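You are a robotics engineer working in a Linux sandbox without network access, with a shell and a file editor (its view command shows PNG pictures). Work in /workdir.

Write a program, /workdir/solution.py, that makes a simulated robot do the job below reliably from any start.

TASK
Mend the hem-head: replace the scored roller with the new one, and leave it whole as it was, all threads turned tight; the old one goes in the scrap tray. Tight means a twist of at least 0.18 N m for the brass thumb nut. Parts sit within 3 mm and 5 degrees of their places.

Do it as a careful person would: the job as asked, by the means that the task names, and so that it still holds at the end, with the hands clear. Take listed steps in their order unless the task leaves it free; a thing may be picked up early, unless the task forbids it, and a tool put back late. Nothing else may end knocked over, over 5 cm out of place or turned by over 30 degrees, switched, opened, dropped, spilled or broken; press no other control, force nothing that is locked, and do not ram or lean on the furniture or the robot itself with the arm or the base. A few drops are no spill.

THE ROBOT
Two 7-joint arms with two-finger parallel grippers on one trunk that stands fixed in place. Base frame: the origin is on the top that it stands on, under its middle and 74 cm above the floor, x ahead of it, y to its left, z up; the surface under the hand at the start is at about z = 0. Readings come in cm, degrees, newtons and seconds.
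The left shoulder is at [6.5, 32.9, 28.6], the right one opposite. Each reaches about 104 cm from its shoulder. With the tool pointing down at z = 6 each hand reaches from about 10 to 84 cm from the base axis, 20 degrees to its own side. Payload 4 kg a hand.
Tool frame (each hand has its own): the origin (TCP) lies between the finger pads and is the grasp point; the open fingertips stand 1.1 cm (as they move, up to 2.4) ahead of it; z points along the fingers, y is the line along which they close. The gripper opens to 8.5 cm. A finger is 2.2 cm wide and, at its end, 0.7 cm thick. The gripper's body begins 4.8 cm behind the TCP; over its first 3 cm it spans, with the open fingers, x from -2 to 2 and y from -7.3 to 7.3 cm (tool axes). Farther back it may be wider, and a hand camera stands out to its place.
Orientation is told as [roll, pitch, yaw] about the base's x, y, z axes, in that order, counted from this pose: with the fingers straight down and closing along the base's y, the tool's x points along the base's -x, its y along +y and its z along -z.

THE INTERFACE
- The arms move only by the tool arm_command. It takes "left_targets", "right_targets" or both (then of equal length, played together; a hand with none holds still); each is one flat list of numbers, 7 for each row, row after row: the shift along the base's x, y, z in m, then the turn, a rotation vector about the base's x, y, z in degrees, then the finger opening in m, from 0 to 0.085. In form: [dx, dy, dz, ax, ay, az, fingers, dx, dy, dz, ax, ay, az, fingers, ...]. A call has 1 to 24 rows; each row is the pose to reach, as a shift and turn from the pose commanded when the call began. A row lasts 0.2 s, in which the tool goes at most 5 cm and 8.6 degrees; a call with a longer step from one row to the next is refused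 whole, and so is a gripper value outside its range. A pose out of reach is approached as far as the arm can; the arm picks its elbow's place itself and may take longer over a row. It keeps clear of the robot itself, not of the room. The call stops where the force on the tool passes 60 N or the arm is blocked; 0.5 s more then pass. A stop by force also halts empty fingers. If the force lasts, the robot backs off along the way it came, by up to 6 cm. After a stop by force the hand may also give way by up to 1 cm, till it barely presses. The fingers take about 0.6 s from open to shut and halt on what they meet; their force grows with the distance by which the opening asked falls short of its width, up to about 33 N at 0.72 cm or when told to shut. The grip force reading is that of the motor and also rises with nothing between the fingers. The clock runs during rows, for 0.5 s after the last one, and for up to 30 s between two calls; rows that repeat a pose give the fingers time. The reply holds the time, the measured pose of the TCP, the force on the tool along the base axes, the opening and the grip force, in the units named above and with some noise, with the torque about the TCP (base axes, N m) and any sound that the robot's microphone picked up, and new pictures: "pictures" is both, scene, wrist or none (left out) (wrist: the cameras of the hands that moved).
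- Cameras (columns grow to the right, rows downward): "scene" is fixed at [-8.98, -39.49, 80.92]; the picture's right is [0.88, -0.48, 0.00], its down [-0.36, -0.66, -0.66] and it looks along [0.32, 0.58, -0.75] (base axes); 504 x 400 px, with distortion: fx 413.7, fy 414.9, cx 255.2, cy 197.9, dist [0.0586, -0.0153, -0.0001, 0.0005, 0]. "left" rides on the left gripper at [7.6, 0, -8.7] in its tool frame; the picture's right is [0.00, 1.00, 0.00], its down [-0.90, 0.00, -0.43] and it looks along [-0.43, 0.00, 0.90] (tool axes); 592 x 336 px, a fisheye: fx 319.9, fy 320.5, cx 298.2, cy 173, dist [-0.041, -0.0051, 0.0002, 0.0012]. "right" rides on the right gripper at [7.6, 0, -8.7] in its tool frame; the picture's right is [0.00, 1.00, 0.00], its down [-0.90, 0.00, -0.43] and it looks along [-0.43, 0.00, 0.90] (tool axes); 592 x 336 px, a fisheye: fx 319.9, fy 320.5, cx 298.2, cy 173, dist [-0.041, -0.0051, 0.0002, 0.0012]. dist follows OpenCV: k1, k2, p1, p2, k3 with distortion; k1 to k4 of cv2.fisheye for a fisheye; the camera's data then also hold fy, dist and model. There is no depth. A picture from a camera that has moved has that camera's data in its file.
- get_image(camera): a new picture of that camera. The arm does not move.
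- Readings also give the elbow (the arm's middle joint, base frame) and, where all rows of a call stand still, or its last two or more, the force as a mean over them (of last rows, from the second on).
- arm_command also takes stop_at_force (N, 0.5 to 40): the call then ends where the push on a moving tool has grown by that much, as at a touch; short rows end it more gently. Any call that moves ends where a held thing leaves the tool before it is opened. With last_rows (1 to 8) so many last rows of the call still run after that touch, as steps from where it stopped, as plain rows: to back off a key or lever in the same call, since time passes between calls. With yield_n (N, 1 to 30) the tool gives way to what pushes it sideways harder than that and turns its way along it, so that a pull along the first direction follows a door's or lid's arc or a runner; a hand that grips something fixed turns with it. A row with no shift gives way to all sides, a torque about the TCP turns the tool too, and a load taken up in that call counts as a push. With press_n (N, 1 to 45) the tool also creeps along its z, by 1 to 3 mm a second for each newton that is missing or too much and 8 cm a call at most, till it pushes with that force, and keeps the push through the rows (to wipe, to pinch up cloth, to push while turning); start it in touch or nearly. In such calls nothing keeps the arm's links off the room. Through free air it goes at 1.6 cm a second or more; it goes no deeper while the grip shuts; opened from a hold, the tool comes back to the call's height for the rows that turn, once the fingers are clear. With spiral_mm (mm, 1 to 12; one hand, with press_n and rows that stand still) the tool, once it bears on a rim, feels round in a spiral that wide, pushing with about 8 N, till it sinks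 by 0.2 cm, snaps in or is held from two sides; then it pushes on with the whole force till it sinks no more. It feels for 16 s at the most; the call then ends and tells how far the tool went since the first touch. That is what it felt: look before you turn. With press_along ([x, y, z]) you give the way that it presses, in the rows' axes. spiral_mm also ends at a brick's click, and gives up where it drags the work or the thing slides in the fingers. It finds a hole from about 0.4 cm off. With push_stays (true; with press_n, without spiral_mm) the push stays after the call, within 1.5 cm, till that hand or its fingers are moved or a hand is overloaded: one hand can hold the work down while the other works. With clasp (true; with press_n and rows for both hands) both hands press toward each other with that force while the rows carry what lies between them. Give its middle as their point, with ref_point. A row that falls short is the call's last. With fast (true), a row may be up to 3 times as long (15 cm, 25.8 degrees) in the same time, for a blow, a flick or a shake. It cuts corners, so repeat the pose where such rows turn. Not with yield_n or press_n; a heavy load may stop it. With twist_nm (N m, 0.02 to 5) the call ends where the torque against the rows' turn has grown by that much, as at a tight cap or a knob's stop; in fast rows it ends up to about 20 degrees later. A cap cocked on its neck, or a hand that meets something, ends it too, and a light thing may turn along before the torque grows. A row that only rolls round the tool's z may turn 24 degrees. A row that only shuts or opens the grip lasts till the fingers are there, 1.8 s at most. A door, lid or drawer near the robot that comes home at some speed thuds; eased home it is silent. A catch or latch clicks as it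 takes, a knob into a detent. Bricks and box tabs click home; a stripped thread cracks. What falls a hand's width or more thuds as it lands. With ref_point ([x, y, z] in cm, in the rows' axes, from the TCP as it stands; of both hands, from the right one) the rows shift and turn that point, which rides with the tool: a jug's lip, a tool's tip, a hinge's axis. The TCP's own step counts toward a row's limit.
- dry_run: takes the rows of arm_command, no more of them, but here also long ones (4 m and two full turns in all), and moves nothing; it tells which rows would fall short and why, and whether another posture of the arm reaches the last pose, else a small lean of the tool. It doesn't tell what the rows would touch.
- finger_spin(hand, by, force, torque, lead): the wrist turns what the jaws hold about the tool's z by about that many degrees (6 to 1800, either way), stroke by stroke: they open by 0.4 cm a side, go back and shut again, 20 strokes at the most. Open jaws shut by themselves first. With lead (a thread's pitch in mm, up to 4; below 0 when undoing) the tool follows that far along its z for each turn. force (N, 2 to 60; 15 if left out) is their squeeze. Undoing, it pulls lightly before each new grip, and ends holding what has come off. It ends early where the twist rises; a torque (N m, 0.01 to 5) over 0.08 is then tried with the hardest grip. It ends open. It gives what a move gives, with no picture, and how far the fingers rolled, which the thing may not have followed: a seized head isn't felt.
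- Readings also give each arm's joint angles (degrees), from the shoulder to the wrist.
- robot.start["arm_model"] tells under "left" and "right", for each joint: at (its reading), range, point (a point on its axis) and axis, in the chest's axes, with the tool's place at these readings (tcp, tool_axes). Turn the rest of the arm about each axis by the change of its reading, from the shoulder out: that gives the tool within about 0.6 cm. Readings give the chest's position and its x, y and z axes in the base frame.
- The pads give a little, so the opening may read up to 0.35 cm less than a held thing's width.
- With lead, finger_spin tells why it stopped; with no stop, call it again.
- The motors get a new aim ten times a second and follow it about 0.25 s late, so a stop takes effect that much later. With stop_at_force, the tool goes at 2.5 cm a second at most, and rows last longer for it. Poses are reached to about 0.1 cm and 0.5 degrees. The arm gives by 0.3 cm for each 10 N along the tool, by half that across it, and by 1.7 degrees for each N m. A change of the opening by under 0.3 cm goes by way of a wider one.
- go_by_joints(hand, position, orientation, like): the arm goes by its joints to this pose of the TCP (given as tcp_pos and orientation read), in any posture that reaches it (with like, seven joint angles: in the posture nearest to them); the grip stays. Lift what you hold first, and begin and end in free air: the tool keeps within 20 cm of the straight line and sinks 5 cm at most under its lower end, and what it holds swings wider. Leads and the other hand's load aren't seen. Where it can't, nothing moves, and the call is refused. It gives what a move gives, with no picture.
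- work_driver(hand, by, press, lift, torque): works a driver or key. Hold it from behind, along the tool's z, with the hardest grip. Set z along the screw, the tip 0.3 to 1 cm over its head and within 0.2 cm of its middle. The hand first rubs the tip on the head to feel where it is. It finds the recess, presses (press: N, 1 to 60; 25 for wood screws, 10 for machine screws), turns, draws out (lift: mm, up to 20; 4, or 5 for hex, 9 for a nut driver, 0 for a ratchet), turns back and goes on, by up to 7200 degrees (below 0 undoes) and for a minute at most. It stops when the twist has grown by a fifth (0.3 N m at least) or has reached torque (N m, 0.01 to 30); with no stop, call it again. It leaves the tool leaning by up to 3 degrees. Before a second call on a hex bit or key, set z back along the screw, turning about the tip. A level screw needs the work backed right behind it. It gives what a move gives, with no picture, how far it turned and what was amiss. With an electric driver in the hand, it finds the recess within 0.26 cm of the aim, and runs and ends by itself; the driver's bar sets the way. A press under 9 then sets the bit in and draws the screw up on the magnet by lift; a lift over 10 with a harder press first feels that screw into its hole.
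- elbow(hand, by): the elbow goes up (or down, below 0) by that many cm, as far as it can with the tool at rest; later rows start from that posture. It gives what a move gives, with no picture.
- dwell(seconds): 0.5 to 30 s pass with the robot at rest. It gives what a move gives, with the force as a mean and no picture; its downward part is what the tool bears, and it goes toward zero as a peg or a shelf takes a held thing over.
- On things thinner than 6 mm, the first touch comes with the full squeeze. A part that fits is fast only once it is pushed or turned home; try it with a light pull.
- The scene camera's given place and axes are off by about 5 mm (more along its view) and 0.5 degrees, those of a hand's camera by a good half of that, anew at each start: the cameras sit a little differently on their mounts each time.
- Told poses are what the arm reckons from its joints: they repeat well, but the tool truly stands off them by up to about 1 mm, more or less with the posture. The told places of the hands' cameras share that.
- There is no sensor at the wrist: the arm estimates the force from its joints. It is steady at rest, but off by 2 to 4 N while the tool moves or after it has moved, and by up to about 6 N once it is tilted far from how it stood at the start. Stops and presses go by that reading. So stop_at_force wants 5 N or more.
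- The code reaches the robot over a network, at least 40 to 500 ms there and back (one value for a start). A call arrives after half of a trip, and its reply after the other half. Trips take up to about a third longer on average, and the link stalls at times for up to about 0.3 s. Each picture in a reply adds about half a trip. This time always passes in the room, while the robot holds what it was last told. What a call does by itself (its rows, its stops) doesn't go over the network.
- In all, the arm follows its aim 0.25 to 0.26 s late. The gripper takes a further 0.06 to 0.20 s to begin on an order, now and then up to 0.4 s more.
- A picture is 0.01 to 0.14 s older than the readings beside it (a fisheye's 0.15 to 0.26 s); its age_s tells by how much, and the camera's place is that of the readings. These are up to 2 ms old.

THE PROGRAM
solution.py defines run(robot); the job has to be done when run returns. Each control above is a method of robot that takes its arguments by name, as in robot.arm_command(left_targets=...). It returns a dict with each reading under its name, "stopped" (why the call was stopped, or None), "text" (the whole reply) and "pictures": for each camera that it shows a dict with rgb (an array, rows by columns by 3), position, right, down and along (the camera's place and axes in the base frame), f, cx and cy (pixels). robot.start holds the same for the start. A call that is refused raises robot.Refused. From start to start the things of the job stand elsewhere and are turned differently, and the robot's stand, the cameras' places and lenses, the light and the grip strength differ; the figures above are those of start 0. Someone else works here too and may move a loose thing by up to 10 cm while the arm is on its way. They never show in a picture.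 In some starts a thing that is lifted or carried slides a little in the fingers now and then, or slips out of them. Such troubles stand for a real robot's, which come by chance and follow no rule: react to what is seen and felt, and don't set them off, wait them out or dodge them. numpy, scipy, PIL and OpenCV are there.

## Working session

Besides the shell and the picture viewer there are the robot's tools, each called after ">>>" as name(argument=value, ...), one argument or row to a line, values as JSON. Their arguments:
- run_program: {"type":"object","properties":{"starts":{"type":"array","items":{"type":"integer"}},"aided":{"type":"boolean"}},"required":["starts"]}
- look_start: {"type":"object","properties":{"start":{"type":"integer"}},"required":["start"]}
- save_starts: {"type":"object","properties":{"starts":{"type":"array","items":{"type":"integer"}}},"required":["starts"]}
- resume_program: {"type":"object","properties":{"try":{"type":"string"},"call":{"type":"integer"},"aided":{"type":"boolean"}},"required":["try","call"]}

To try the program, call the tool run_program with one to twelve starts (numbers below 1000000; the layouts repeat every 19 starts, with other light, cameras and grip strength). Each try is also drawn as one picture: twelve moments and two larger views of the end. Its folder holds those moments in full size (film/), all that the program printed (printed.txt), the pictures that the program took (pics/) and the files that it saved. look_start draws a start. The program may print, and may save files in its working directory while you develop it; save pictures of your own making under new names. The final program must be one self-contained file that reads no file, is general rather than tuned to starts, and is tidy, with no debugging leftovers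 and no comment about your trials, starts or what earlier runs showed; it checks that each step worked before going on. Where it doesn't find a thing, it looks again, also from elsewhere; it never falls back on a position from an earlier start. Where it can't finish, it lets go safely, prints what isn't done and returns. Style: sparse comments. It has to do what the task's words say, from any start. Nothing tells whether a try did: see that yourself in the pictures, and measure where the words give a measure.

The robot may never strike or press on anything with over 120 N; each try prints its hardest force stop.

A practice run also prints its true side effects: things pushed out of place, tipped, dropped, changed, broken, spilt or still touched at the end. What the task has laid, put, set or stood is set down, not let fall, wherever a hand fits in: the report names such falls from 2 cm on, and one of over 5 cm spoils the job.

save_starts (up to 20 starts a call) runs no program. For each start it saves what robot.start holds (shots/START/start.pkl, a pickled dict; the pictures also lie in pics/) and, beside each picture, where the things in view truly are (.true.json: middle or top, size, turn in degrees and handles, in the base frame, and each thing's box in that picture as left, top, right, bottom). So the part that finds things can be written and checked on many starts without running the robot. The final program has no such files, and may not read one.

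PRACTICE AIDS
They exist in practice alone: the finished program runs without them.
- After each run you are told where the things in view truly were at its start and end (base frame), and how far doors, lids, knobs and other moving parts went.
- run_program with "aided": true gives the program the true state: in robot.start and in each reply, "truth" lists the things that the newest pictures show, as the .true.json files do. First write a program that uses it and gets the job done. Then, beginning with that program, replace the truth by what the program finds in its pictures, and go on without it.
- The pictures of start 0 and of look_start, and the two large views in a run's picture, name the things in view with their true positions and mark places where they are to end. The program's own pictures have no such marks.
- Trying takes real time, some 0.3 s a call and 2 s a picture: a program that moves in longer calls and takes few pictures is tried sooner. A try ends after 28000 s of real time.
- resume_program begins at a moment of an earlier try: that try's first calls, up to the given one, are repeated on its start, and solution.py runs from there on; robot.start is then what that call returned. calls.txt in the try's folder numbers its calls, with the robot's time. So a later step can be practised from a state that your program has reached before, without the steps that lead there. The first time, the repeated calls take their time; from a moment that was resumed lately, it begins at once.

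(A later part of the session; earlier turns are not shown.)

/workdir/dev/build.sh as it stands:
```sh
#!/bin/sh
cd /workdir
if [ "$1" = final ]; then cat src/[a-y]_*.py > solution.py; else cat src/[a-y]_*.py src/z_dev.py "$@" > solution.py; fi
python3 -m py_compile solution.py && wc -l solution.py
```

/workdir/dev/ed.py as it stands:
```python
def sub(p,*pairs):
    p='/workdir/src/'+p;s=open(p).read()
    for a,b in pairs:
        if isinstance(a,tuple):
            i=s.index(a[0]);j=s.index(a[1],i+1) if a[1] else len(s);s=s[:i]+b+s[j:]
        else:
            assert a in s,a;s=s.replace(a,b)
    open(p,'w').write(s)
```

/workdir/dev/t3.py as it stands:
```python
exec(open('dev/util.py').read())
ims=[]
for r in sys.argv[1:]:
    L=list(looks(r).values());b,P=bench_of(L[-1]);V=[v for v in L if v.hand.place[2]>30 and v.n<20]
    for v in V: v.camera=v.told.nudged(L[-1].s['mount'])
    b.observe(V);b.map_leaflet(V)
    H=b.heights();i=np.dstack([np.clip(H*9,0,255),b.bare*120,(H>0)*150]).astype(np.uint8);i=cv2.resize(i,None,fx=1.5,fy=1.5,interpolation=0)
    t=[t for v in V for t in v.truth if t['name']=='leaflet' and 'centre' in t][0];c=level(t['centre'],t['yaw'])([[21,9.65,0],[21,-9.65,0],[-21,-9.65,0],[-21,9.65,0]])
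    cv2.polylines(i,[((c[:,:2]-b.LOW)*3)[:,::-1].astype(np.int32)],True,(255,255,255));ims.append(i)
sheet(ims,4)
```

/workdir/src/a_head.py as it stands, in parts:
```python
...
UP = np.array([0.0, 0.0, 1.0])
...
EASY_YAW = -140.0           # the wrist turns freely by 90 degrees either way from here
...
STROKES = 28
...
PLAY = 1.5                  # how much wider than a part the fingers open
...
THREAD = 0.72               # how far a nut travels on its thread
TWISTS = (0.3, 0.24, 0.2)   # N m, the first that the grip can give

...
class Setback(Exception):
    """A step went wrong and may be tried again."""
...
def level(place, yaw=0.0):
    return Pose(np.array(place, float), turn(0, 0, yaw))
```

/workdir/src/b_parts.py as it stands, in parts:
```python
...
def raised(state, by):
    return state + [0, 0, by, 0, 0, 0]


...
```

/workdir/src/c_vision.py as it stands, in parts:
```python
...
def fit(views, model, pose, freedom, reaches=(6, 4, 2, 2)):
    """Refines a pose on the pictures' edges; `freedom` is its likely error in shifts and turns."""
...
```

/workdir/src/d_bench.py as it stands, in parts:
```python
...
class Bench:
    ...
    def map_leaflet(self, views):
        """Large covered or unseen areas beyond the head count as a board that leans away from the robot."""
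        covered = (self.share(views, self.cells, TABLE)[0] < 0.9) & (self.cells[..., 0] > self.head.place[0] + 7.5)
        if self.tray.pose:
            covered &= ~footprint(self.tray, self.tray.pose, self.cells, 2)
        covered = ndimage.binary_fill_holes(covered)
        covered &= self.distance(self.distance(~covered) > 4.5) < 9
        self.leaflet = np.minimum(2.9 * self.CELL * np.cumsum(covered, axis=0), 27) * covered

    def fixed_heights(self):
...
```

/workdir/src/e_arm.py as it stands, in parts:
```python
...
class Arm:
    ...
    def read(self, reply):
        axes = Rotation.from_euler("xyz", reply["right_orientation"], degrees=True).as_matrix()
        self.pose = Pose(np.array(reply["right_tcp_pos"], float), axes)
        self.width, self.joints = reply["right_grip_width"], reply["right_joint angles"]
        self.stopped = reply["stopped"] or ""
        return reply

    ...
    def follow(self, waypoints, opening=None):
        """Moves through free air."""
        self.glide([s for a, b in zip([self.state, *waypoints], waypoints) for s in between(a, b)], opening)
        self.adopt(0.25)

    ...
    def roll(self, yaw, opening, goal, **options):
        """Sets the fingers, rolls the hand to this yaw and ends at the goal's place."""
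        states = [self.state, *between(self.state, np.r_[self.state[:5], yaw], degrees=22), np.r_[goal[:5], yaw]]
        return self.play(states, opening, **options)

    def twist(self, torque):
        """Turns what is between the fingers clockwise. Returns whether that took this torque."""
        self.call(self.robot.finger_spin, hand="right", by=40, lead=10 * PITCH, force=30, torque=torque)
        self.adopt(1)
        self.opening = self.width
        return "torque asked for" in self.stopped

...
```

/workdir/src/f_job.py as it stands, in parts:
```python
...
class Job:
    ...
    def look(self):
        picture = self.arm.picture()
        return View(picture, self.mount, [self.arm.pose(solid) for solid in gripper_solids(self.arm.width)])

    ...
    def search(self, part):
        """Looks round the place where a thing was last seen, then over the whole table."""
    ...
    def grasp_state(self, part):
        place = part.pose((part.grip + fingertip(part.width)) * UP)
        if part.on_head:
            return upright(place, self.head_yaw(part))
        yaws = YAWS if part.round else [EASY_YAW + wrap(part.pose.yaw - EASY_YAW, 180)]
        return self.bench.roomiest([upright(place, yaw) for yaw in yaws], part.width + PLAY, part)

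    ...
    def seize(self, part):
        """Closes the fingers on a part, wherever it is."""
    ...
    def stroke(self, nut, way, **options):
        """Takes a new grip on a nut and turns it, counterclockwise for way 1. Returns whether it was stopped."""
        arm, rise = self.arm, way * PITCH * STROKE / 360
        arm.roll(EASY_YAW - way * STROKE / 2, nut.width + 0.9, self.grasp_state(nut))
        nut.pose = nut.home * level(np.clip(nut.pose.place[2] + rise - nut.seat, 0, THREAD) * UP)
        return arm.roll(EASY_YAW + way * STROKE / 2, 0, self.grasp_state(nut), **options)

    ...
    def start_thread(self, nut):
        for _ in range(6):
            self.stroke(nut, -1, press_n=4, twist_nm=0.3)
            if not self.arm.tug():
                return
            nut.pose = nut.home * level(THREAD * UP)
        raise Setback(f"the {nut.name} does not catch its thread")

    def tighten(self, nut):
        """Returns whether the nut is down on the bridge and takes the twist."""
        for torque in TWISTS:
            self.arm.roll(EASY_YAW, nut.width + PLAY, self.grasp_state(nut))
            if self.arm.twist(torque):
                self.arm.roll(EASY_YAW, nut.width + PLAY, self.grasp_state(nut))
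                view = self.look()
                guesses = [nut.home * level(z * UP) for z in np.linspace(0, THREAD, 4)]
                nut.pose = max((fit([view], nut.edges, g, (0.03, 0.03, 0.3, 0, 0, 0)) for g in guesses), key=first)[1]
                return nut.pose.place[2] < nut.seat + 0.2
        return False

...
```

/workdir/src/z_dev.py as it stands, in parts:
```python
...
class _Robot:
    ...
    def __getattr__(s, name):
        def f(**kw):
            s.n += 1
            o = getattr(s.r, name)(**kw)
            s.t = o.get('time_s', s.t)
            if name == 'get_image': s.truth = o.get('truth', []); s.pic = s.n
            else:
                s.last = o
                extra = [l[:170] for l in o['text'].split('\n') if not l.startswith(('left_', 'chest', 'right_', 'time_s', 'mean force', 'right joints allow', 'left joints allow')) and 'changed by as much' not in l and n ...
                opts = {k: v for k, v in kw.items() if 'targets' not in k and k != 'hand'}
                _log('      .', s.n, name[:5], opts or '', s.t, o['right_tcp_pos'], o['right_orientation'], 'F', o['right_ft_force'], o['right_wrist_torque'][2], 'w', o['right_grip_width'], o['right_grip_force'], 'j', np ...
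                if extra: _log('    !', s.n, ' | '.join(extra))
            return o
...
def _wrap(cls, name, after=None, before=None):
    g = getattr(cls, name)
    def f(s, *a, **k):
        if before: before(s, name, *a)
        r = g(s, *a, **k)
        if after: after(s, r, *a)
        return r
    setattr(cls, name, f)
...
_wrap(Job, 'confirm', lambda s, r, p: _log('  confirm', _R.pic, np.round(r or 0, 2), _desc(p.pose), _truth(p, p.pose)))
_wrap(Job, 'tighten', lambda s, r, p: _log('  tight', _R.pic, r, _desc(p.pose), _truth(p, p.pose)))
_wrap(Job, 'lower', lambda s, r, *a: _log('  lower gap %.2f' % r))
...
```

```bash
cd /workdir; cat > dev/rep.py <<'E'
import sys,glob,re
import numpy as np
for r in [r for a in sys.argv[1:] for r in sorted(glob.glob(a),key=lambda r:(r[:8],int(r.split('start')[1])))]:
    L=open(r+'/log.txt').read().split('\n');print('##',r)
    step=''
    for l in L:
        w=l.split()
        if not w or w[0]=='.':continue
        if w[0]=='==':
            step=' '.join(w[1:-4])
            if w[1] not in('recover','search','right','regrasp'):continue
        if w[0]=='head':continue
        if w[0]=='lower' and (abs(float(w[2]))<.2 or 'scrap' in step and 0<float(w[2])<1):continue
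        if w[0]=='!' and ('torque grew' in l or 'torque asked' in l):continue
        if w[0] in('regard','confirm','find','tight'):
            q=1 if w[0]=='tight' and w[2]=='True' else 0 if w[0]=='tight' else float(l.split('[')[0].split()[-1])
            m=re.search(r'err \[([^\]]*)\]',l);e=np.abs(np.array(m[1].split(),float)).max() if m else 0
            m=re.search(r'tilt (\d+)',l);t=int(m[1]) if m else 0
            g=np.array(l.split('[')[1].split(']')[0].split(),float) if '[' in l else [0]
            if q>.5 and e<(.45 if 'tray' in l or 'scrap' in step else .21) and t<3 and not(w[0]=='regard' and abs(g[0])>.2):continue
        print('  ',step[:16],'|',l.strip()[:170])
E
python3 dev/rep.py 'runs/013*'; grep -A12 'tighten shaft' runs/013_start0/log.txt | cut -c1-190; grep -B3 'tighten shaft' runs/013_start0/log.txt | cut -c1-190; grep -e '^ *T ' -e '^[04] ' runs/008_start0/printed.txt | cut -c1-200; grep -e '^ *T ' -e '^turn [01]\.' runs/007_start0/printed.txt | cut -c1-150|tail -10; python3 dev/t3.py runs/013*
```

```text
## runs/013_start0
    | ! 1 left hand out of reach, approached as far as the arm can: row 9 (row 9: joint 6, 7 at its end (1 is at the shoulder); short by 0.8 cm and 0.0 degrees)
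## runs/013_start2
   scrap scored rol | lower gap 1.09
## runs/013_start4
   lay_aside shaft  | regard 141 0.69 [-0.1   0.01 -2.53] [0.  2.5 0. ] err [ 0.09 -0.07  0.22] true [14.5, 13.0, 6.9] tilt 0 yaw -110.0
   lay_aside shaft  | lower gap 0.23
   tighten post nut | ! 426 fingers rolled: 40.0 | strokes: 2
## runs/013_start5
   lay_aside spacer | confirm 202 0.84 [25.56  3.49  0.  ] [   0.     0.  -140.1] err [-0.14 -0.21  0.  ] true [25.7, 3.7, 0.6] tilt 0 yaw -90.0
   scrap scored rol | ! 209 stopped in row 12 (right hand): the held thing left the tool; the commanded pose is now the measured one
   recover | == recover call 209 t 370.5
   search scored ro | == search scored roller call 211 t 372.2
   refit spacer | confirm 266 0.82 [25.52  3.48  0.  ] [0. 0. 0.] err [-0.18 -0.22  0.  ] true [25.7, 3.7, 0.6] tilt 0 yaw -90.0
## runs/013_start6
    | ! 1 head pan, tilt: [12.6, 64.8]
   survey | ! 2 head pan, tilt: [12.6, 64.8]
   survey | ! 3 head pan, tilt: [12.6, 64.8]
   survey | ! 5 head pan, tilt: [12.6, 64.8]
   survey | ! 6 head pan, tilt: [12.6, 64.8]
   survey | ! 8 head pan, tilt: [12.6, 64.8]
   survey | ! 9 head pan, tilt: [12.6, 64.8]
   survey | ! 11 head pan, tilt: [12.6, 64.8]
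   survey | ! 12 head pan, tilt: [12.6, 64.8]
   survey | ! 14 head pan, tilt: [12.6, 64.8]
   survey | ! 15 head pan, tilt: [12.6, 64.8]
   survey | ! 17 head pan, tilt: [12.6, 64.8]
   survey | ! 18 head pan, tilt: [12.6, 64.8]
   survey | ! 20 head pan, tilt: [12.6, 64.8]
   survey | ! 21 head pan, tilt: [12.6, 64.8]
   survey | ! 23 head pan, tilt: [12.6, 64.8]
   survey | ! 24 head pan, tilt: [12.6, 64.8]
   survey | ! 26 head pan, tilt: [12.6, 64.8]
   survey | ! 27 head pan, tilt: [12.6, 64.8]
   lay_aside post n | ! 29 head pan, tilt: [12.6, 64.8]
   lay_aside post n | ! 30 head pan, tilt: [12.6, 64.8]
   lay_aside post n | ! 31 head pan, tilt: [12.6, 64.8]
   lay_aside post n | ! 33 head pan, tilt: [12.6, 64.8]
   lay_aside post n | ! 34 head pan, tilt: [12.6, 64.8]
   lay_aside post n | ! 35 head pan, tilt: [12.6, 64.8]
   lay_aside post n | ! 36 head pan, tilt: [12.6, 64.8]
   lay_aside post n | ! 37 head pan, tilt: [12.6, 64.8]
   lay_aside post n | ! 38 head pan, tilt: [12.6, 64.8]
   lay_aside post n | ! 39 head pan, tilt: [12.6, 64.8]
   lay_aside post n | ! 40 head pan, tilt: [12.6, 64.8]
   lay_aside post n | ! 41 head pan, tilt: [12.6, 64.8]
   lay_aside post n | ! 42 head pan, tilt: [12.6, 64.8]
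   lay_aside post n | ! 43 head pan, tilt: [12.6, 64.8]
   lay_aside post n | ! 44 head pan, tilt: [12.6, 64.8]
   lay_aside post n | ! 45 head pan, tilt: [12.6, 64.8]
   lay_aside post n | ! 46 head pan, tilt: [12.6, 64.8]
   lay_aside post n | ! 47 head pan, tilt: [12.6, 64.8]
   lay_aside post n | ! 48 head pan, tilt: [12.6, 64.8]
   lay_aside post n | ! 49 head pan, tilt: [12.6, 64.8]
   lay_aside post n | ! 50 head pan, tilt: [12.6, 64.8]
   lay_aside post n | ! 51 head pan, tilt: [12.6, 64.8]
   lay_aside post n | ! 52 head pan, tilt: [12.6, 64.8]
   lay_aside post n | ! 53 head pan, tilt: [12.6, 64.8]
   lay_aside post n | ! 54 head pan, tilt: [12.6, 64.8]
   lay_aside post n | ! 55 head pan, tilt: [12.6, 64.8]
   lay_aside post n | ! 56 head pan, tilt: [12.6, 64.8]
   lay_aside post n | ! 57 head pan, tilt: [12.6, 64.8]
   lay_aside post n | ! 58 head pan, tilt: [12.6, 64.8]
   lay_aside post n | ! 59 head pan, tilt: [12.6, 64.8]
   lay_aside post n | ! 60 head pan, tilt: [12.6, 64.8]
   lay_aside post n | ! 61 head pan, tilt: [12.6, 64.8]
   lay_aside post n | ! 62 head pan, tilt: [12.6, 64.8]
   lay_aside post n | ! 63 head pan, tilt: [12.6, 64.8]
   lay_aside post n | ! 64 head pan, tilt: [12.6, 64.8]
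   lay_aside post n | ! 65 head pan, tilt: [12.6, 64.8]
   lay_aside post n | ! 66 head pan, tilt: [12.6, 64.8]
   lay_aside post n | ! 67 head pan, tilt: [12.6, 64.8]
   lay_aside post n | ! 68 head pan, tilt: [12.6, 64.8]
   lay_aside post n | ! 69 head pan, tilt: [12.6, 64.8]
   lay_aside post n | ! 70 head pan, tilt: [12.6, 64.8]
   lay_aside post n | ! 71 head pan, tilt: [12.6, 64.8]
   lay_aside post n | ! 72 head pan, tilt: [12.6, 64.8]
   lay_aside post n | ! 73 head pan, tilt: [12.6, 64.8]
   lay_aside post n | ! 74 head pan, tilt: [12.6, 64.8]
   lay_aside post n | ! 75 head pan, tilt: [12.6, 64.8]
   lay_aside post n | ! 76 head pan, tilt: [12.6, 64.8]
   lay_aside post n | ! 77 head pan, tilt: [12.6, 64.8]
   lay_aside post n | ! 78 head pan, tilt: [12.6, 64.8]
   lay_aside post n | ! 80 head pan, tilt: [12.6, 64.8]
   lay_aside post n | ! 82 head pan, tilt: [12.6, 64.8]
   lay_aside post n | ! 83 head pan, tilt: [12.6, 64.8]
   lay_aside post n | ! 84 head pan, tilt: [12.6, 64.8]
   lay_aside post n | ! 85 head pan, tilt: [12.6, 64.8]
   lay_aside post n | ! 86 head pan, tilt: [12.6, 64.8]
   lay_aside post n | ! 87 head pan, tilt: [12.6, 64.8]
   lay_aside shaft  | ! 89 head pan, tilt: [12.6, 64.8]
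   lay_aside shaft  | ! 90 head pan, tilt: [12.6, 64.8]
   lay_aside shaft  | ! 91 head pan, tilt: [12.6, 64.8]
   lay_aside shaft  | ! 93 head pan, tilt: [12.6, 64.8]
   lay_aside shaft  | ! 94 head pan, tilt: [12.6, 64.8]
   lay_aside shaft  | ! 95 head pan, tilt: [12.6, 64.8]
   lay_aside shaft  | ! 96 head pan, tilt: [12.6, 64.8]
   lay_aside shaft  | ! 97 head pan, tilt: [12.6, 64.8]
   lay_aside shaft  | ! 98 head pan, tilt: [12.6, 64.8]
   lay_aside shaft  | ! 99 head pan, tilt: [12.6, 64.8]
   lay_aside shaft  | ! 100 head pan, tilt: [12.6, 64.8]
   lay_aside shaft  | ! 101 head pan, tilt: [12.6, 64.8]
   lay_aside shaft  | ! 102 head pan, tilt: [12.6, 64.8]
   lay_aside shaft  | ! 103 head pan, tilt: [12.6, 64.8]
   lay_aside shaft  | ! 104 head pan, tilt: [12.6, 64.8]
   lay_aside shaft  | ! 105 head pan, tilt: [12.6, 64.8]
   lay_aside shaft  | ! 106 head pan, tilt: [12.6, 64.8]
   lay_aside shaft  | ! 107 head pan, tilt: [12.6, 64.8]
   lay_aside shaft  | ! 108 head pan, tilt: [12.6, 64.8]
   lay_aside shaft  | ! 109 head pan, tilt: [12.6, 64.8]
   lay_aside shaft  | ! 110 head pan, tilt: [12.6, 64.8]
   lay_aside shaft  | ! 111 head pan, tilt: [12.6, 64.8]
   lay_aside shaft  | ! 112 head pan, tilt: [12.6, 64.8]
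   lay_aside shaft  | ! 113 head pan, tilt: [12.6, 64.8]
   lay_aside shaft  | ! 114 head pan, tilt: [12.6, 64.8]
   lay_aside shaft  | ! 115 head pan, tilt: [12.6, 64.8]
   lay_aside shaft  | ! 116 head pan, tilt: [12.6, 64.8]
   lay_aside shaft  | ! 117 head pan, tilt: [12.6, 64.8]
   lay_aside shaft  | ! 118 head pan, tilt: [12.6, 64.8]
   lay_aside shaft  | ! 119 head pan, tilt: [12.6, 64.8]
   lay_aside shaft  | ! 120 head pan, tilt: [12.6, 64.8]
   lay_aside shaft  | ! 121 head pan, tilt: [12.6, 64.8]
   lay_aside shaft  | ! 122 head pan, tilt: [12.6, 64.8]
   lay_aside shaft  | ! 123 head pan, tilt: [12.6, 64.8]
   lay_aside shaft  | ! 124 head pan, tilt: [12.6, 64.8]
   lay_aside shaft  | ! 125 head pan, tilt: [12.6, 64.8]
   lay_aside shaft  | ! 126 head pan, tilt: [12.6, 64.8]
   lay_aside shaft  | ! 127 head pan, tilt: [12.6, 64.8]
   lay_aside shaft  | ! 128 head pan, tilt: [12.6, 64.8]
   lay_aside shaft  | ! 129 head pan, tilt: [12.6, 64.8]
   lay_aside shaft  | ! 130 head pan, tilt: [12.6, 64.8]
   lay_aside shaft  | ! 131 head pan, tilt: [12.6, 64.8]
   lay_aside shaft  | ! 132 head pan, tilt: [12.6, 64.8]
   lay_aside shaft  | ! 133 head pan, tilt: [12.6, 64.8]
   lay_aside shaft  | ! 134 head pan, tilt: [12.6, 64.8]
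   lay_aside shaft  | ! 135 head pan, tilt: [12.6, 64.8]
   lay_aside shaft  | ! 136 head pan, tilt: [12.6, 64.8]
   lay_aside shaft  | ! 137 head pan, tilt: [12.6, 64.8]
   lay_aside shaft  | ! 138 head pan, tilt: [12.6, 64.8]
   lay_aside shaft  | ! 140 head pan, tilt: [12.6, 64.8]
   lay_aside shaft  | ! 142 head pan, tilt: [12.6, 64.8]
   lay_aside shaft  | ! 143 head pan, tilt: [12.6, 64.8]
   lay_aside shaft  | ! 144 head pan, tilt: [12.6, 64.8]
   lay_aside shaft  | ! 145 head pan, tilt: [12.6, 64.8]
   lay_aside shaft  | ! 146 head pan, tilt: [12.6, 64.8]
   lay_aside shaft  | ! 147 head pan, tilt: [12.6, 64.8]
   lay_aside bridge | ! 149 head pan, tilt: [12.6, 64.8]
   lay_aside bridge | ! 150 head pan, tilt: [12.6, 64.8]
   lay_aside bridge | ! 151 head pan, tilt: [12.6, 64.8]
   lay_aside bridge | ! 153 head pan, tilt: [12.6, 64.8]
   lay_aside bridge | ! 154 head pan, tilt: [12.6, 64.8]
   lay_aside bridge | ! 155 head pan, tilt: [12.6, 64.8]
   lay_aside bridge | ! 156 head pan, tilt: [12.6, 64.8]
   lay_aside bridge | ! 158 head pan, tilt: [12.6, 64.8]
   lay_aside bridge | ! 160 head pan, tilt: [12.6, 64.8]
   lay_aside bridge | ! 161 head pan, tilt: [12.6, 64.8]
   lay_aside bridge | ! 162 head pan, tilt: [12.6, 64.8]
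   lay_aside bridge | ! 163 head pan, tilt: [12.6, 64.8]
   lay_aside bridge | ! 164 head pan, tilt: [12.6, 64.8]
   lay_aside bridge | ! 165 head pan, tilt: [12.6, 64.8]
   lay_aside bevell | ! 167 head pan, tilt: [12.6, 64.8]
   lay_aside bevell | ! 168 head pan, tilt: [12.6, 64.8]
   lay_aside bevell | ! 169 head pan, tilt: [12.6, 64.8]
   lay_aside bevell | ! 171 head pan, tilt: [12.6, 64.8]
   lay_aside bevell | ! 172 head pan, tilt: [12.6, 64.8]
   lay_aside bevell | ! 173 head pan, tilt: [12.6, 64.8]
   lay_aside bevell | ! 174 head pan, tilt: [12.6, 64.8]
   lay_aside bevell | ! 176 head pan, tilt: [12.6, 64.8]
   lay_aside bevell | ! 178 head pan, tilt: [12.6, 64.8]
   lay_aside bevell | ! 179 head pan, tilt: [12.6, 64.8]
   lay_aside bevell | ! 180 head pan, tilt: [12.6, 64.8]
   lay_aside bevell | ! 181 head pan, tilt: [12.6, 64.8]
   lay_aside bevell | ! 182 head pan, tilt: [12.6, 64.8]
   lay_aside bevell | ! 183 head pan, tilt: [12.6, 64.8]
   lay_aside spacer | ! 185 head pan, tilt: [12.6, 64.8]
   lay_aside spacer | ! 186 head pan, tilt: [12.6, 64.8]
   lay_aside spacer | ! 187 head pan, tilt: [12.6, 64.8]
   lay_aside spacer | ! 189 head pan, tilt: [12.6, 64.8]
   lay_aside spacer | ! 190 head pan, tilt: [12.6, 64.8]
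   lay_aside spacer | ! 191 head pan, tilt: [12.6, 64.8]
   lay_aside spacer | ! 192 head pan, tilt: [12.6, 64.8]
   lay_aside spacer | ! 194 head pan, tilt: [12.6, 64.8]
   lay_aside spacer | ! 196 head pan, tilt: [12.6, 64.8]
   lay_aside spacer | ! 197 head pan, tilt: [12.6, 64.8]
   lay_aside spacer | ! 198 head pan, tilt: [12.6, 64.8]
   lay_aside spacer | ! 199 head pan, tilt: [12.6, 64.8]
   lay_aside spacer | ! 200 head pan, tilt: [12.6, 64.8]
   lay_aside spacer | ! 201 head pan, tilt: [12.6, 64.8]
   scrap scored rol | ! 203 head pan, tilt: [12.6, 64.8]
   scrap scored rol | ! 204 head pan, tilt: [12.6, 64.8]
   scrap scored rol | ! 205 head pan, tilt: [12.6, 64.8]
   scrap scored rol | ! 207 head pan, tilt: [12.6, 64.8]
   scrap scored rol | ! 208 head pan, tilt: [12.6, 64.8]
   scrap scored rol | ! 209 head pan, tilt: [12.6, 64.8]
   scrap scored rol | ! 210 head pan, tilt: [12.6, 64.8]
   scrap scored rol | ! 212 head pan, tilt: [12.6, 64.8]
   scrap scored rol | ! 213 head pan, tilt: [12.6, 64.8]
   scrap scored rol | ! 214 head pan, tilt: [12.6, 64.8]
   scrap scored rol | ! 215 head pan, tilt: [12.6, 64.8]
   scrap scored rol | ! 216 head pan, tilt: [12.6, 64.8]
   scrap scored rol | ! 217 head pan, tilt: [12.6, 64.8]
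   scrap scored rol | ! 218 head pan, tilt: [12.6, 64.8]
   refit new roller | ! 220 head pan, tilt: [12.6, 64.8]
   refit new roller | ! 221 head pan, tilt: [12.6, 64.8]
   refit new roller | ! 223 head pan, tilt: [12.6, 64.8]
   refit new roller | ! 224 head pan, tilt: [12.6, 64.8]
   refit new roller | ! 225 head pan, tilt: [12.6, 64.8]
   refit new roller | ! 227 head pan, tilt: [12.6, 64.8]
   refit new roller | ! 228 head pan, tilt: [12.6, 64.8]
   refit new roller | ! 229 head pan, tilt: [12.6, 64.8]
   refit new roller | ! 231 head pan, tilt: [12.6, 64.8]
   refit new roller | ! 232 head pan, tilt: [12.6, 64.8]
   refit new roller | ! 233 head pan, tilt: [12.6, 64.8]
   refit new roller | ! 234 head pan, tilt: [12.6, 64.8]
   refit new roller | ! 235 head pan, tilt: [12.6, 64.8]
   refit new roller | ! 236 head pan, tilt: [12.6, 64.8]
   refit spacer | ! 238 head pan, tilt: [12.6, 64.8]
   refit spacer | ! 239 head pan, tilt: [12.6, 64.8]
   refit spacer | ! 241 head pan, tilt: [12.6, 64.8]
   refit spacer | ! 242 head pan, tilt: [12.6, 64.8]
   refit spacer | ! 243 head pan, tilt: [12.6, 64.8]
   refit spacer | ! 245 head pan, tilt: [12.6, 64.8]
   refit spacer | ! 246 head pan, tilt: [12.6, 64.8]
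   refit spacer | ! 247 head pan, tilt: [12.6, 64.8]
   refit spacer | ! 249 head pan, tilt: [12.6, 64.8]
   refit spacer | ! 250 head pan, tilt: [12.6, 64.8]
   refit spacer | ! 251 head pan, tilt: [12.6, 64.8]
   refit spacer | ! 252 head pan, tilt: [12.6, 64.8]
   refit spacer | ! 253 head pan, tilt: [12.6, 64.8]
   refit spacer | ! 254 head pan, tilt: [12.6, 64.8]
   refit bevelled r | ! 256 head pan, tilt: [12.6, 64.8]
   refit bevelled r | ! 257 head pan, tilt: [12.6, 64.8]
   refit bevelled r | ! 259 head pan, tilt: [12.6, 64.8]
   refit bevelled r | ! 260 head pan, tilt: [12.6, 64.8]
   refit bevelled r | ! 261 head pan, tilt: [12.6, 64.8]
   refit bevelled r | ! 263 head pan, tilt: [12.6, 64.8]
   refit bevelled r | ! 264 head pan, tilt: [12.6, 64.8]
   refit bevelled r | ! 265 head pan, tilt: [12.6, 64.8]
   refit bevelled r | ! 267 head pan, tilt: [12.6, 64.8]
   refit bevelled r | ! 268 head pan, tilt: [12.6, 64.8]
   refit bevelled r | ! 269 head pan, tilt: [12.6, 64.8]
   refit bevelled r | ! 270 head pan, tilt: [12.6, 64.8]
   refit bevelled r | ! 271 head pan, tilt: [12.6, 64.8]
   refit bevelled r | ! 272 head pan, tilt: [12.6, 64.8]
   refit bridge | ! 274 head pan, tilt: [12.6, 64.8]
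   refit bridge | ! 275 head pan, tilt: [12.6, 64.8]
   refit bridge | ! 277 head pan, tilt: [12.6, 64.8]
   refit bridge | ! 278 head pan, tilt: [12.6, 64.8]
   refit bridge | ! 279 head pan, tilt: [12.6, 64.8]
   refit bridge | ! 281 head pan, tilt: [12.6, 64.8]
   refit bridge | ! 282 head pan, tilt: [12.6, 64.8]
   refit bridge | ! 283 head pan, tilt: [12.6, 64.8]
   refit bridge | ! 285 head pan, tilt: [12.6, 64.8]
   refit bridge | ! 286 head pan, tilt: [12.6, 64.8]
   refit bridge | ! 287 head pan, tilt: [12.6, 64.8]
   refit bridge | ! 288 head pan, tilt: [12.6, 64.8]
   refit bridge | ! 289 head pan, tilt: [12.6, 64.8]
   refit bridge | ! 290 head pan, tilt: [12.6, 64.8]
   refit shaft nut | ! 292 head pan, tilt: [12.6, 64.8]
   refit shaft nut | ! 293 head pan, tilt: [12.6, 64.8]
   refit shaft nut | ! 295 head pan, tilt: [12.6, 64.8]
   refit shaft nut | ! 296 head pan, tilt: [12.6, 64.8]
   refit shaft nut | ! 297 head pan, tilt: [12.6, 64.8]
   refit shaft nut | ! 299 head pan, tilt: [12.6, 64.8]
   refit shaft nut | ! 300 head pan, tilt: [12.6, 64.8]
   refit shaft nut | ! 301 head pan, tilt: [12.6, 64.8]
   refit shaft nut | ! 303 head pan, tilt: [12.6, 64.8]
   refit shaft nut | ! 304 head pan, tilt: [12.6, 64.8]
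   refit shaft nut | ! 305 head pan, tilt: [12.6, 64.8]
   refit shaft nut | ! 306 head pan, tilt: [12.6, 64.8]
   refit shaft nut | ! 307 head pan, tilt: [12.6, 64.8]
   refit shaft nut | ! 308 head pan, tilt: [12.6, 64.8]
   fasten shaft nut | ! 310 head pan, tilt: [12.6, 64.8]
   fasten shaft nut | ! 311 head pan, tilt: [12.6, 64.8]
   fasten shaft nut | ! 312 head pan, tilt: [12.6, 64.8]
   fasten shaft nut | ! 314 head pan, tilt: [12.6, 64.8]
   fasten shaft nut | ! 315 head pan, tilt: [12.6, 64.8]
   fasten shaft nut | ! 316 head pan, tilt: [12.6, 64.8]
   fasten shaft nut | ! 317 head pan, tilt: [12.6, 64.8]
   fasten shaft nut | ! 318 head pan, tilt: [12.6, 64.8]
   fasten shaft nut | ! 319 head pan, tilt: [12.6, 64.8]
   fasten shaft nut | ! 320 head pan, tilt: [12.6, 64.8]
   fasten shaft nut | ! 321 head pan, tilt: [12.6, 64.8]
   fasten shaft nut | ! 322 head pan, tilt: [12.6, 64.8]
   fasten shaft nut | ! 323 head pan, tilt: [12.6, 64.8]
   fasten shaft nut | ! 324 head pan, tilt: [12.6, 64.8]
   fasten shaft nut | ! 325 head pan, tilt: [12.6, 64.8]
   fasten shaft nut | ! 326 head pan, tilt: [12.6, 64.8]
   fasten shaft nut | ! 327 head pan, tilt: [12.6, 64.8]
   fasten shaft nut | ! 328 head pan, tilt: [12.6, 64.8]
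   fasten shaft nut | ! 329 head pan, tilt: [12.6, 64.8]
   fasten shaft nut | ! 330 head pan, tilt: [12.6, 64.8]
   fasten shaft nut | ! 331 head pan, tilt: [12.6, 64.8]
   fasten shaft nut | ! 332 head pan, tilt: [12.6, 64.8]
   fasten shaft nut | ! 333 head pan, tilt: [12.6, 64.8]
   fasten shaft nut | ! 334 head pan, tilt: [12.6, 64.8]
   fasten shaft nut | ! 335 head pan, tilt: [12.6, 64.8]
   fasten shaft nut | ! 336 head pan, tilt: [12.6, 64.8]
   fasten shaft nut | ! 337 head pan, tilt: [12.6, 64.8]
   fasten shaft nut | ! 338 head pan, tilt: [12.6, 64.8]
   fasten shaft nut | ! 339 head pan, tilt: [12.6, 64.8]
   fasten shaft nut | ! 340 head pan, tilt: [12.6, 64.8]
   fasten shaft nut | ! 341 head pan, tilt: [12.6, 64.8]
   fasten shaft nut | ! 342 head pan, tilt: [12.6, 64.8]
   fasten shaft nut | ! 343 head pan, tilt: [12.6, 64.8]
   fasten shaft nut | ! 344 head pan, tilt: [12.6, 64.8]
   fasten shaft nut | ! 345 head pan, tilt: [12.6, 64.8]
   tighten shaft nu | ! 347 head pan, tilt: [12.6, 64.8]
   tighten shaft nu | ! 348 head pan, tilt: [12.6, 64.8] | fingers rolled: 40.0 | strokes: 1
   tighten shaft nu | ! 349 head pan, tilt: [12.6, 64.8]
   tighten shaft nu | ! 350 head pan, tilt: [12.6, 64.8] | fingers rolled: 40.0 | strokes: 1
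   tighten shaft nu | ! 351 head pan, tilt: [12.6, 64.8]
   tighten shaft nu | ! 352 head pan, tilt: [12.6, 64.8] | fingers rolled: 40.0 | strokes: 1
   tighten shaft nu | tight 313 False [18.97 15.94 11.29] [ 0. -0. 90.] err [-0.03 -0.06 -0.61] true [19.0, 16.0, 12.8] tilt 0 yaw -35.0
   tighten shaft nu | ! 353 head pan, tilt: [12.6, 64.8]
   tighten shaft nu | ! 354 head pan, tilt: [12.6, 64.8]
   tighten shaft nu | ! 355 head pan, tilt: [12.6, 64.8]
   tighten shaft nu | ! 356 head pan, tilt: [12.6, 64.8]
   tighten shaft nu | ! 357 head pan, tilt: [12.6, 64.8]
   tighten shaft nu | ! 359 head pan, tilt: [12.6, 64.8]
   tighten shaft nu | ! 361 head pan, tilt: [12.6, 64.8]
   tighten shaft nu | ! 362 head pan, tilt: [12.6, 64.8]
   tighten shaft nu | ! 364 head pan, tilt: [12.6, 64.8]
   refit post nut | ! 365 head pan, tilt: [12.6, 64.8]
   refit post nut | ! 366 head pan, tilt: [12.6, 64.8]
   refit post nut | ! 368 head pan, tilt: [12.6, 64.8]
   refit post nut | ! 369 head pan, tilt: [12.6, 64.8]
   refit post nut | ! 370 head pan, tilt: [12.6, 64.8]
   refit post nut | ! 372 head pan, tilt: [12.6, 64.8]
   refit post nut | ! 373 head pan, tilt: [12.6, 64.8]
   refit post nut | ! 374 head pan, tilt: [12.6, 64.8]
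   refit post nut | ! 376 head pan, tilt: [12.6, 64.8]
   refit post nut | ! 377 head pan, tilt: [12.6, 64.8]
   refit post nut | ! 378 head pan, tilt: [12.6, 64.8]
   refit post nut | ! 379 head pan, tilt: [12.6, 64.8]
   refit post nut | ! 380 head pan, tilt: [12.6, 64.8]
   refit post nut | ! 381 head pan, tilt: [12.6, 64.8]
   fasten post nut | ! 383 head pan, tilt: [12.6, 64.8]
   fasten post nut | ! 384 head pan, tilt: [12.6, 64.8]
   fasten post nut | ! 385 head pan, tilt: [12.6, 64.8]
   fasten post nut | ! 387 head pan, tilt: [12.6, 64.8]
   fasten post nut | ! 388 head pan, tilt: [12.6, 64.8]
   fasten post nut | ! 390 head pan, tilt: [12.6, 64.8]
   fasten post nut | ! 391 head pan, tilt: [12.6, 64.8]
   fasten post nut | ! 392 head pan, tilt: [12.6, 64.8]
   fasten post nut | ! 393 head pan, tilt: [12.6, 64.8]
   fasten post nut | ! 394 head pan, tilt: [12.6, 64.8]
   fasten post nut | ! 395 head pan, tilt: [12.6, 64.8]
   fasten post nut | ! 396 head pan, tilt: [12.6, 64.8]
   fasten post nut | ! 397 head pan, tilt: [12.6, 64.8]
   fasten post nut | ! 398 head pan, tilt: [12.6, 64.8]
   fasten post nut | ! 399 head pan, tilt: [12.6, 64.8]
   fasten post nut | ! 400 head pan, tilt: [12.6, 64.8]
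   fasten post nut | ! 401 head pan, tilt: [12.6, 64.8]
   fasten post nut | ! 402 head pan, tilt: [12.6, 64.8]
   fasten post nut | ! 403 head pan, tilt: [12.6, 64.8]
   fasten post nut | ! 404 head pan, tilt: [12.6, 64.8]
   fasten post nut | ! 405 head pan, tilt: [12.6, 64.8]
   fasten post nut | ! 406 head pan, tilt: [12.6, 64.8]
   fasten post nut | ! 407 head pan, tilt: [12.6, 64.8]
   fasten post nut | ! 408 head pan, tilt: [12.6, 64.8]
   fasten post nut | ! 409 head pan, tilt: [12.6, 64.8]
   fasten post nut | ! 410 head pan, tilt: [12.6, 64.8]
   fasten post nut | ! 411 head pan, tilt: [12.6, 64.8]
   fasten post nut | ! 412 head pan, tilt: [12.6, 64.8]
   fasten post nut | ! 413 head pan, tilt: [12.6, 64.8]
   fasten post nut | ! 414 head pan, tilt: [12.6, 64.8]
   fasten post nut | ! 415 head pan, tilt: [12.6, 64.8]
   fasten post nut | ! 416 head pan, tilt: [12.6, 64.8]
   fasten post nut | ! 417 head pan, tilt: [12.6, 64.8]
   fasten post nut | ! 418 head pan, tilt: [12.6, 64.8]
   fasten post nut | ! 419 head pan, tilt: [12.6, 64.8]
   fasten post nut | ! 420 head pan, tilt: [12.6, 64.8]
   fasten post nut | ! 421 head pan, tilt: [12.6, 64.8]
   fasten post nut | ! 422 head pan, tilt: [12.6, 64.8]
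   fasten post nut | ! 423 head pan, tilt: [12.6, 64.8]
   fasten post nut | ! 424 head pan, tilt: [12.6, 64.8]
   fasten post nut | ! 425 head pan, tilt: [12.6, 64.8]
   fasten post nut | ! 426 head pan, tilt: [12.6, 64.8]
   tighten post nut | ! 428 head pan, tilt: [12.6, 64.8]
   tighten post nut | ! 430 head pan, tilt: [12.6, 64.8]
   tighten post nut | ! 431 head pan, tilt: [12.6, 64.8]
   tighten post nut | ! 433 head pan, tilt: [12.6, 64.8]
   retire | ! 434 head pan, tilt: [12.6, 64.8]
## runs/013_start7
== tighten shaft nut call 358 t 603.0
      . 359 arm_c  605.0 [19.04, 6.07, 13.99] [-0.3, -0.1, -139.4] F [-0.1, -0.1, 0.7] -0.04 w 4.51 0.0 j [45, 31, -37, 107, 23, 50, -53] 
      . 360 finge {'by': 40, 'lead': 1.25, 'force': 30, 'torque': 0.3} 616.8 [19.04, 6.07, 13.93] [-0.1, -0.1, -141.1] F [-0.6, -0.4, 0.1] -0.07 w 4.48 0.1 j [46, 31, -36, 107, 23, 50, -54] 
    ! 360 fingers rolled: 1.0 | strokes: 2 | stopped: the twist at the wrist rose to the torque asked for
      . 361 arm_c  617.9 [18.89, 6.01, 13.91] [-0.1, -0.1, -139.8] F [0.4, -0.6, -0.3] -0.12 w 4.48 0.2 j [46, 31, -36, 107, 23, 50, -54] 
      . 362 dwell {'seconds': 0.5} 619.0 [18.9, 6.02, 13.93] [-0.1, -0.1, -139.9] F [0.3, -0.6, -0.5] -0.13 w 4.48 0.0 j [46, 31, -36, 107, 23, 50, -54] 
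  tight 363 True [18.95  6.03 11.21] [ 0.  -0.  89.9] err [-0.05  0.03  0.01] true [19.0, 6.0, 12.1] tilt 0 yaw -57.0
      . 364 arm_c  619.9 [18.88, 5.98, 16.77] [-0.2, 0.0, -139.8] F [0.7, 0.5, -0.5] -0.09 w 4.48 0.0 j [45, 28, -38, 105, 21, 54, -52] 
== refit post nut call 364 t 619.9
      . 365 arm_c  621.9 [26.55, -6.0, 8.74] [-0.2, -0.2, -139.9] F [1.4, 0.0, 1.0] -0.12 w 8.48 0.0 j [28, 30, -33, 123, 28, 35, -40] 
      . 366 elbow {'by': 20} 623.1 [26.56, -5.93, 8.65] [-0.2, 0.0, -139.8] F [0.0, -0.2, 0.5] -0.1 w 8.48 0.0 j [35, 28, -24, 123, 20, 32, -32] 
      . 367 dwell {'seconds': 0.5} 624.1 [26.58, -5.96, 8.66] [-0.1, 0.0, -139.9] F [0.7, -0.8, 0.5] -0.12 w 8.48 0.1 j [35, 28, -24, 123, 20, 33, -32] 
  find 368 post nut 0.78 [26.54 -5.91  0.  ] [0. 0. 0.] err [-0.06 -0.01  0.  ] true [26.6, -5.9, 0.9] tilt 0 yaw -36.0
      . 357 arm_c  601.6 [19.0, 6.04, 14.01] [0.2, 0.2, -80.1] F [0.5, -1.1, 0.3] 0.0 w 3.92 0.0 j [28, 51, -77, 106, 54, 70, -23] 
      . 358 arm_c {'twist_nm': 0.25} 603.0 [18.96, 5.84, 13.86] [-0.3, -0.5, -101.1] F [-0.6, -3.5, 0.0] -0.31 w 2.88 33.1 j [31, 43, -64, 106, 44, 61, -34] STOP
    ! 358 stopped in row 4 (right hand): the torque grew by the amount asked; the commanded pose is now the measured one
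== tighten shaft nut call 358 t 603.0
      T [19.0, 6.0, 12.1] -2.0 0 [11.2, 13.0]
      T [19.0, 6.0, 12.1] -100.0 0 [11.2, 13.0]
      T [19.0, 6.0, 12.1] -111.0 0 [11.2, 13.0]
      T [19.0, 6.0, 12.1] -111.0 0 [11.2, 13.0]
      T [19.0, 6.0, 12.1] -113.0 0 [11.2, 13.0]
0 3 [(0.3, False, 120, -0.01), (0.35, False, 120, -0.03), (0.4, False, 120, -0.03), (0.45, False, 120, -0.07), (0.55, False, 120, 0.03)]
      T [19.0, 6.0, 12.1] -113.0 0 [11.2, 13.0]
0 10 [(0.3, False, 120, 0.06), (0.35, False, 120, 0.0), (0.4, False, 120, -0.01), (0.45, False, 120, -0.07), (0.55, False, 120, -0.14)]
      T [19.0, 6.0, 12.1] -113.0 0 [11.2, 13.0]
0 20 [(0.3, False, 120, -0.16), (0.35, False, 120, -0.12), (0.4, False, 120, -0.15), (0.45, False, 120, -0.08), (0.55, False, 120, -0.07)]
      T [19.0, 6.0, 12.1] -113.0 0 [11.2, 13.0]
4 3 [(0.04, False, 120, 0.01), (0.08, False, 120, 0.02), (0.12, False, 120, -0.02), (0.16, False, 120, 0.03), (0.2, False, 120, 0.07)]
      T [19.0, 6.0, 12.1] -113.0 0 [11.2, 13.0]
4 10 [(0.04, False, 120, 0.08), (0.08, False, 120, -0.09), (0.12, False, 120, -0.04), (0.16, False, 120, -0.09), (0.2, False, 120, -0.05)]
      T [19.0, 6.0, 12.1] -113.0 0 [11.2, 13.0]
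4 20 [(0.04, False, 120, 0.01), (0.08, False, 120, -0.04), (0.12, False, 120, -0.04), (0.16, False, 120, -0.02), (0.2, False, 120, -0.06)]
      T [19.0, 6.0, 12.1] -113.0 0 [11.2, 13.0]
      T [19.0, 6.0, 12.1] -2.0 0 [11.2, 13.0]
      T [19.0, 6.0, 12.1] -112.0 0 [11.2, 13.0]
turn 0.3 533.8 [18.97, 6.03, 13.89] [-0.2, -0.1, -99.9] F [0.4, -0.1, 0.3] Tz -0.17 2.91 stopped in row 7 (right hand): the torque grew by the amount 
      T [19.0, 6.0, 12.1] -112.0 0 [11.2, 13.0]
turn 0.45 541.4 [18.99, 6.01, 13.85] [-0.2, 0.0, -127.3] F [-0.1, 0.2, 0.7] Tz 0.12 2.88  []
      T [19.0, 6.0, 12.1] -113.0 0 [11.2, 13.0]
turn 0.6 549.8 [19.0, 6.02, 13.85] [-0.2, -0.4, -127.5] F [-0.9, -2.0, -0.1] Tz -0.06 2.88  []
      T [19.0, 6.0, 12.1] -114.0 0 [11.2, 13.0]
turn 1.0 557.5 [19.04, 6.07, 13.82] [-0.3, -0.1, -127.4] F [0.0, 0.0, 0.8] Tz 0.19 2.91  []
      T [19.0, 6.0, 12.1] -114.0 0 [11.2, 13.0]
```

View /workdir/m0.png

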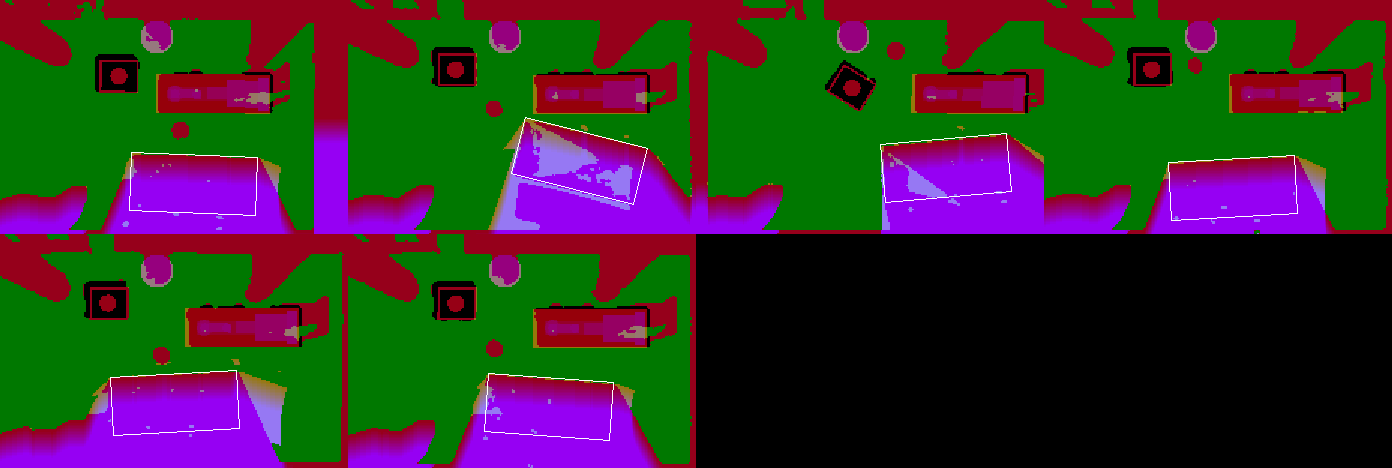

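```bash
cd /workdir
python3 - <<'E'
exec(open('/workdir/dev/ed.py').read())
sub('z_dev.py',("'right joints allow',","'right joints allow', 'head pan',"))
sub('d_bench.py',("        self.leaflet = np.minimum(2.9 * self.CELL * np.cumsum(covered, axis=0), 27) * covered\n","""        depth = self.CELL * ndimage.maximum_filter1d(np.cumsum(covered, axis=0), 21, axis=1)
        self.leaflet = np.minimum(2.9 * depth, 27) * covered
"""))
sub('a_head.py',("TWISTS = (0.3, 0.24, 0.2)   # N m, the first that the grip can give","SNUG = 0.25                 # N m\nTWISTS = (0.36, 0.3, 0.25)  # N m, the first that the grip can give"))
sub('f_job.py',(("    def tighten","    # steps"),'''    def twist(self, nut, torque):
        self.arm.roll(EASY_YAW, nut.width + PLAY, self.grasp_state(nut))
        return self.arm.twist(torque)

    def seated(self, nut):
        view = self.look()
        guesses = [nut.home * level(z * UP) for z in np.linspace(0, THREAD, 4)]
        nut.pose = max((fit([view], nut.edges, guess, (0.03, 0.03, 0.3, 0, 0, 0)) for guess in guesses), key=first)[1]
        return nut.pose.place[2] < nut.seat + 0.2

    def fasten(self, nut):
        self.seize(nut)
        self.start_thread(nut)
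        for _ in range(STROKES):
            snug = self.stroke(nut, -1, twist_nm=SNUG) and self.twist(nut, SNUG)
            if snug and any(self.twist(nut, torque) for torque in TWISTS) and self.seated(nut):
                return self.arm.follow([raised(self.arm.state, nut.height + 1)])
        raise Setback(f"the {nut.name} does not get tight")

'''))
sub('z_dev.py',("_wrap(Job, 'tighten'","_wrap(Job, 'seated'"))
E
sed -i 's/^        print(.  .,step\[:16\]/        N+=1\n        if N<=MAX:print(" ",step[:16]/; s/^    step=..$/    step="";N=0/; s/^import numpy as np/import numpy as np,os\nMAX=int(os.environ.get("MAX",8))/' dev/rep.py; tail -3 dev/rep.py; dev/build.sh
```

```text
            if q>.5 and e<(.45 if 'tray' in l or 'scrap' in step else .21) and t<3 and not(w[0]=='regard' and abs(g[0])>.2):continue
        N+=1
        if N<=MAX:print(" ",step[:16],'|',l.strip()[:170])
1063 solution.py
```

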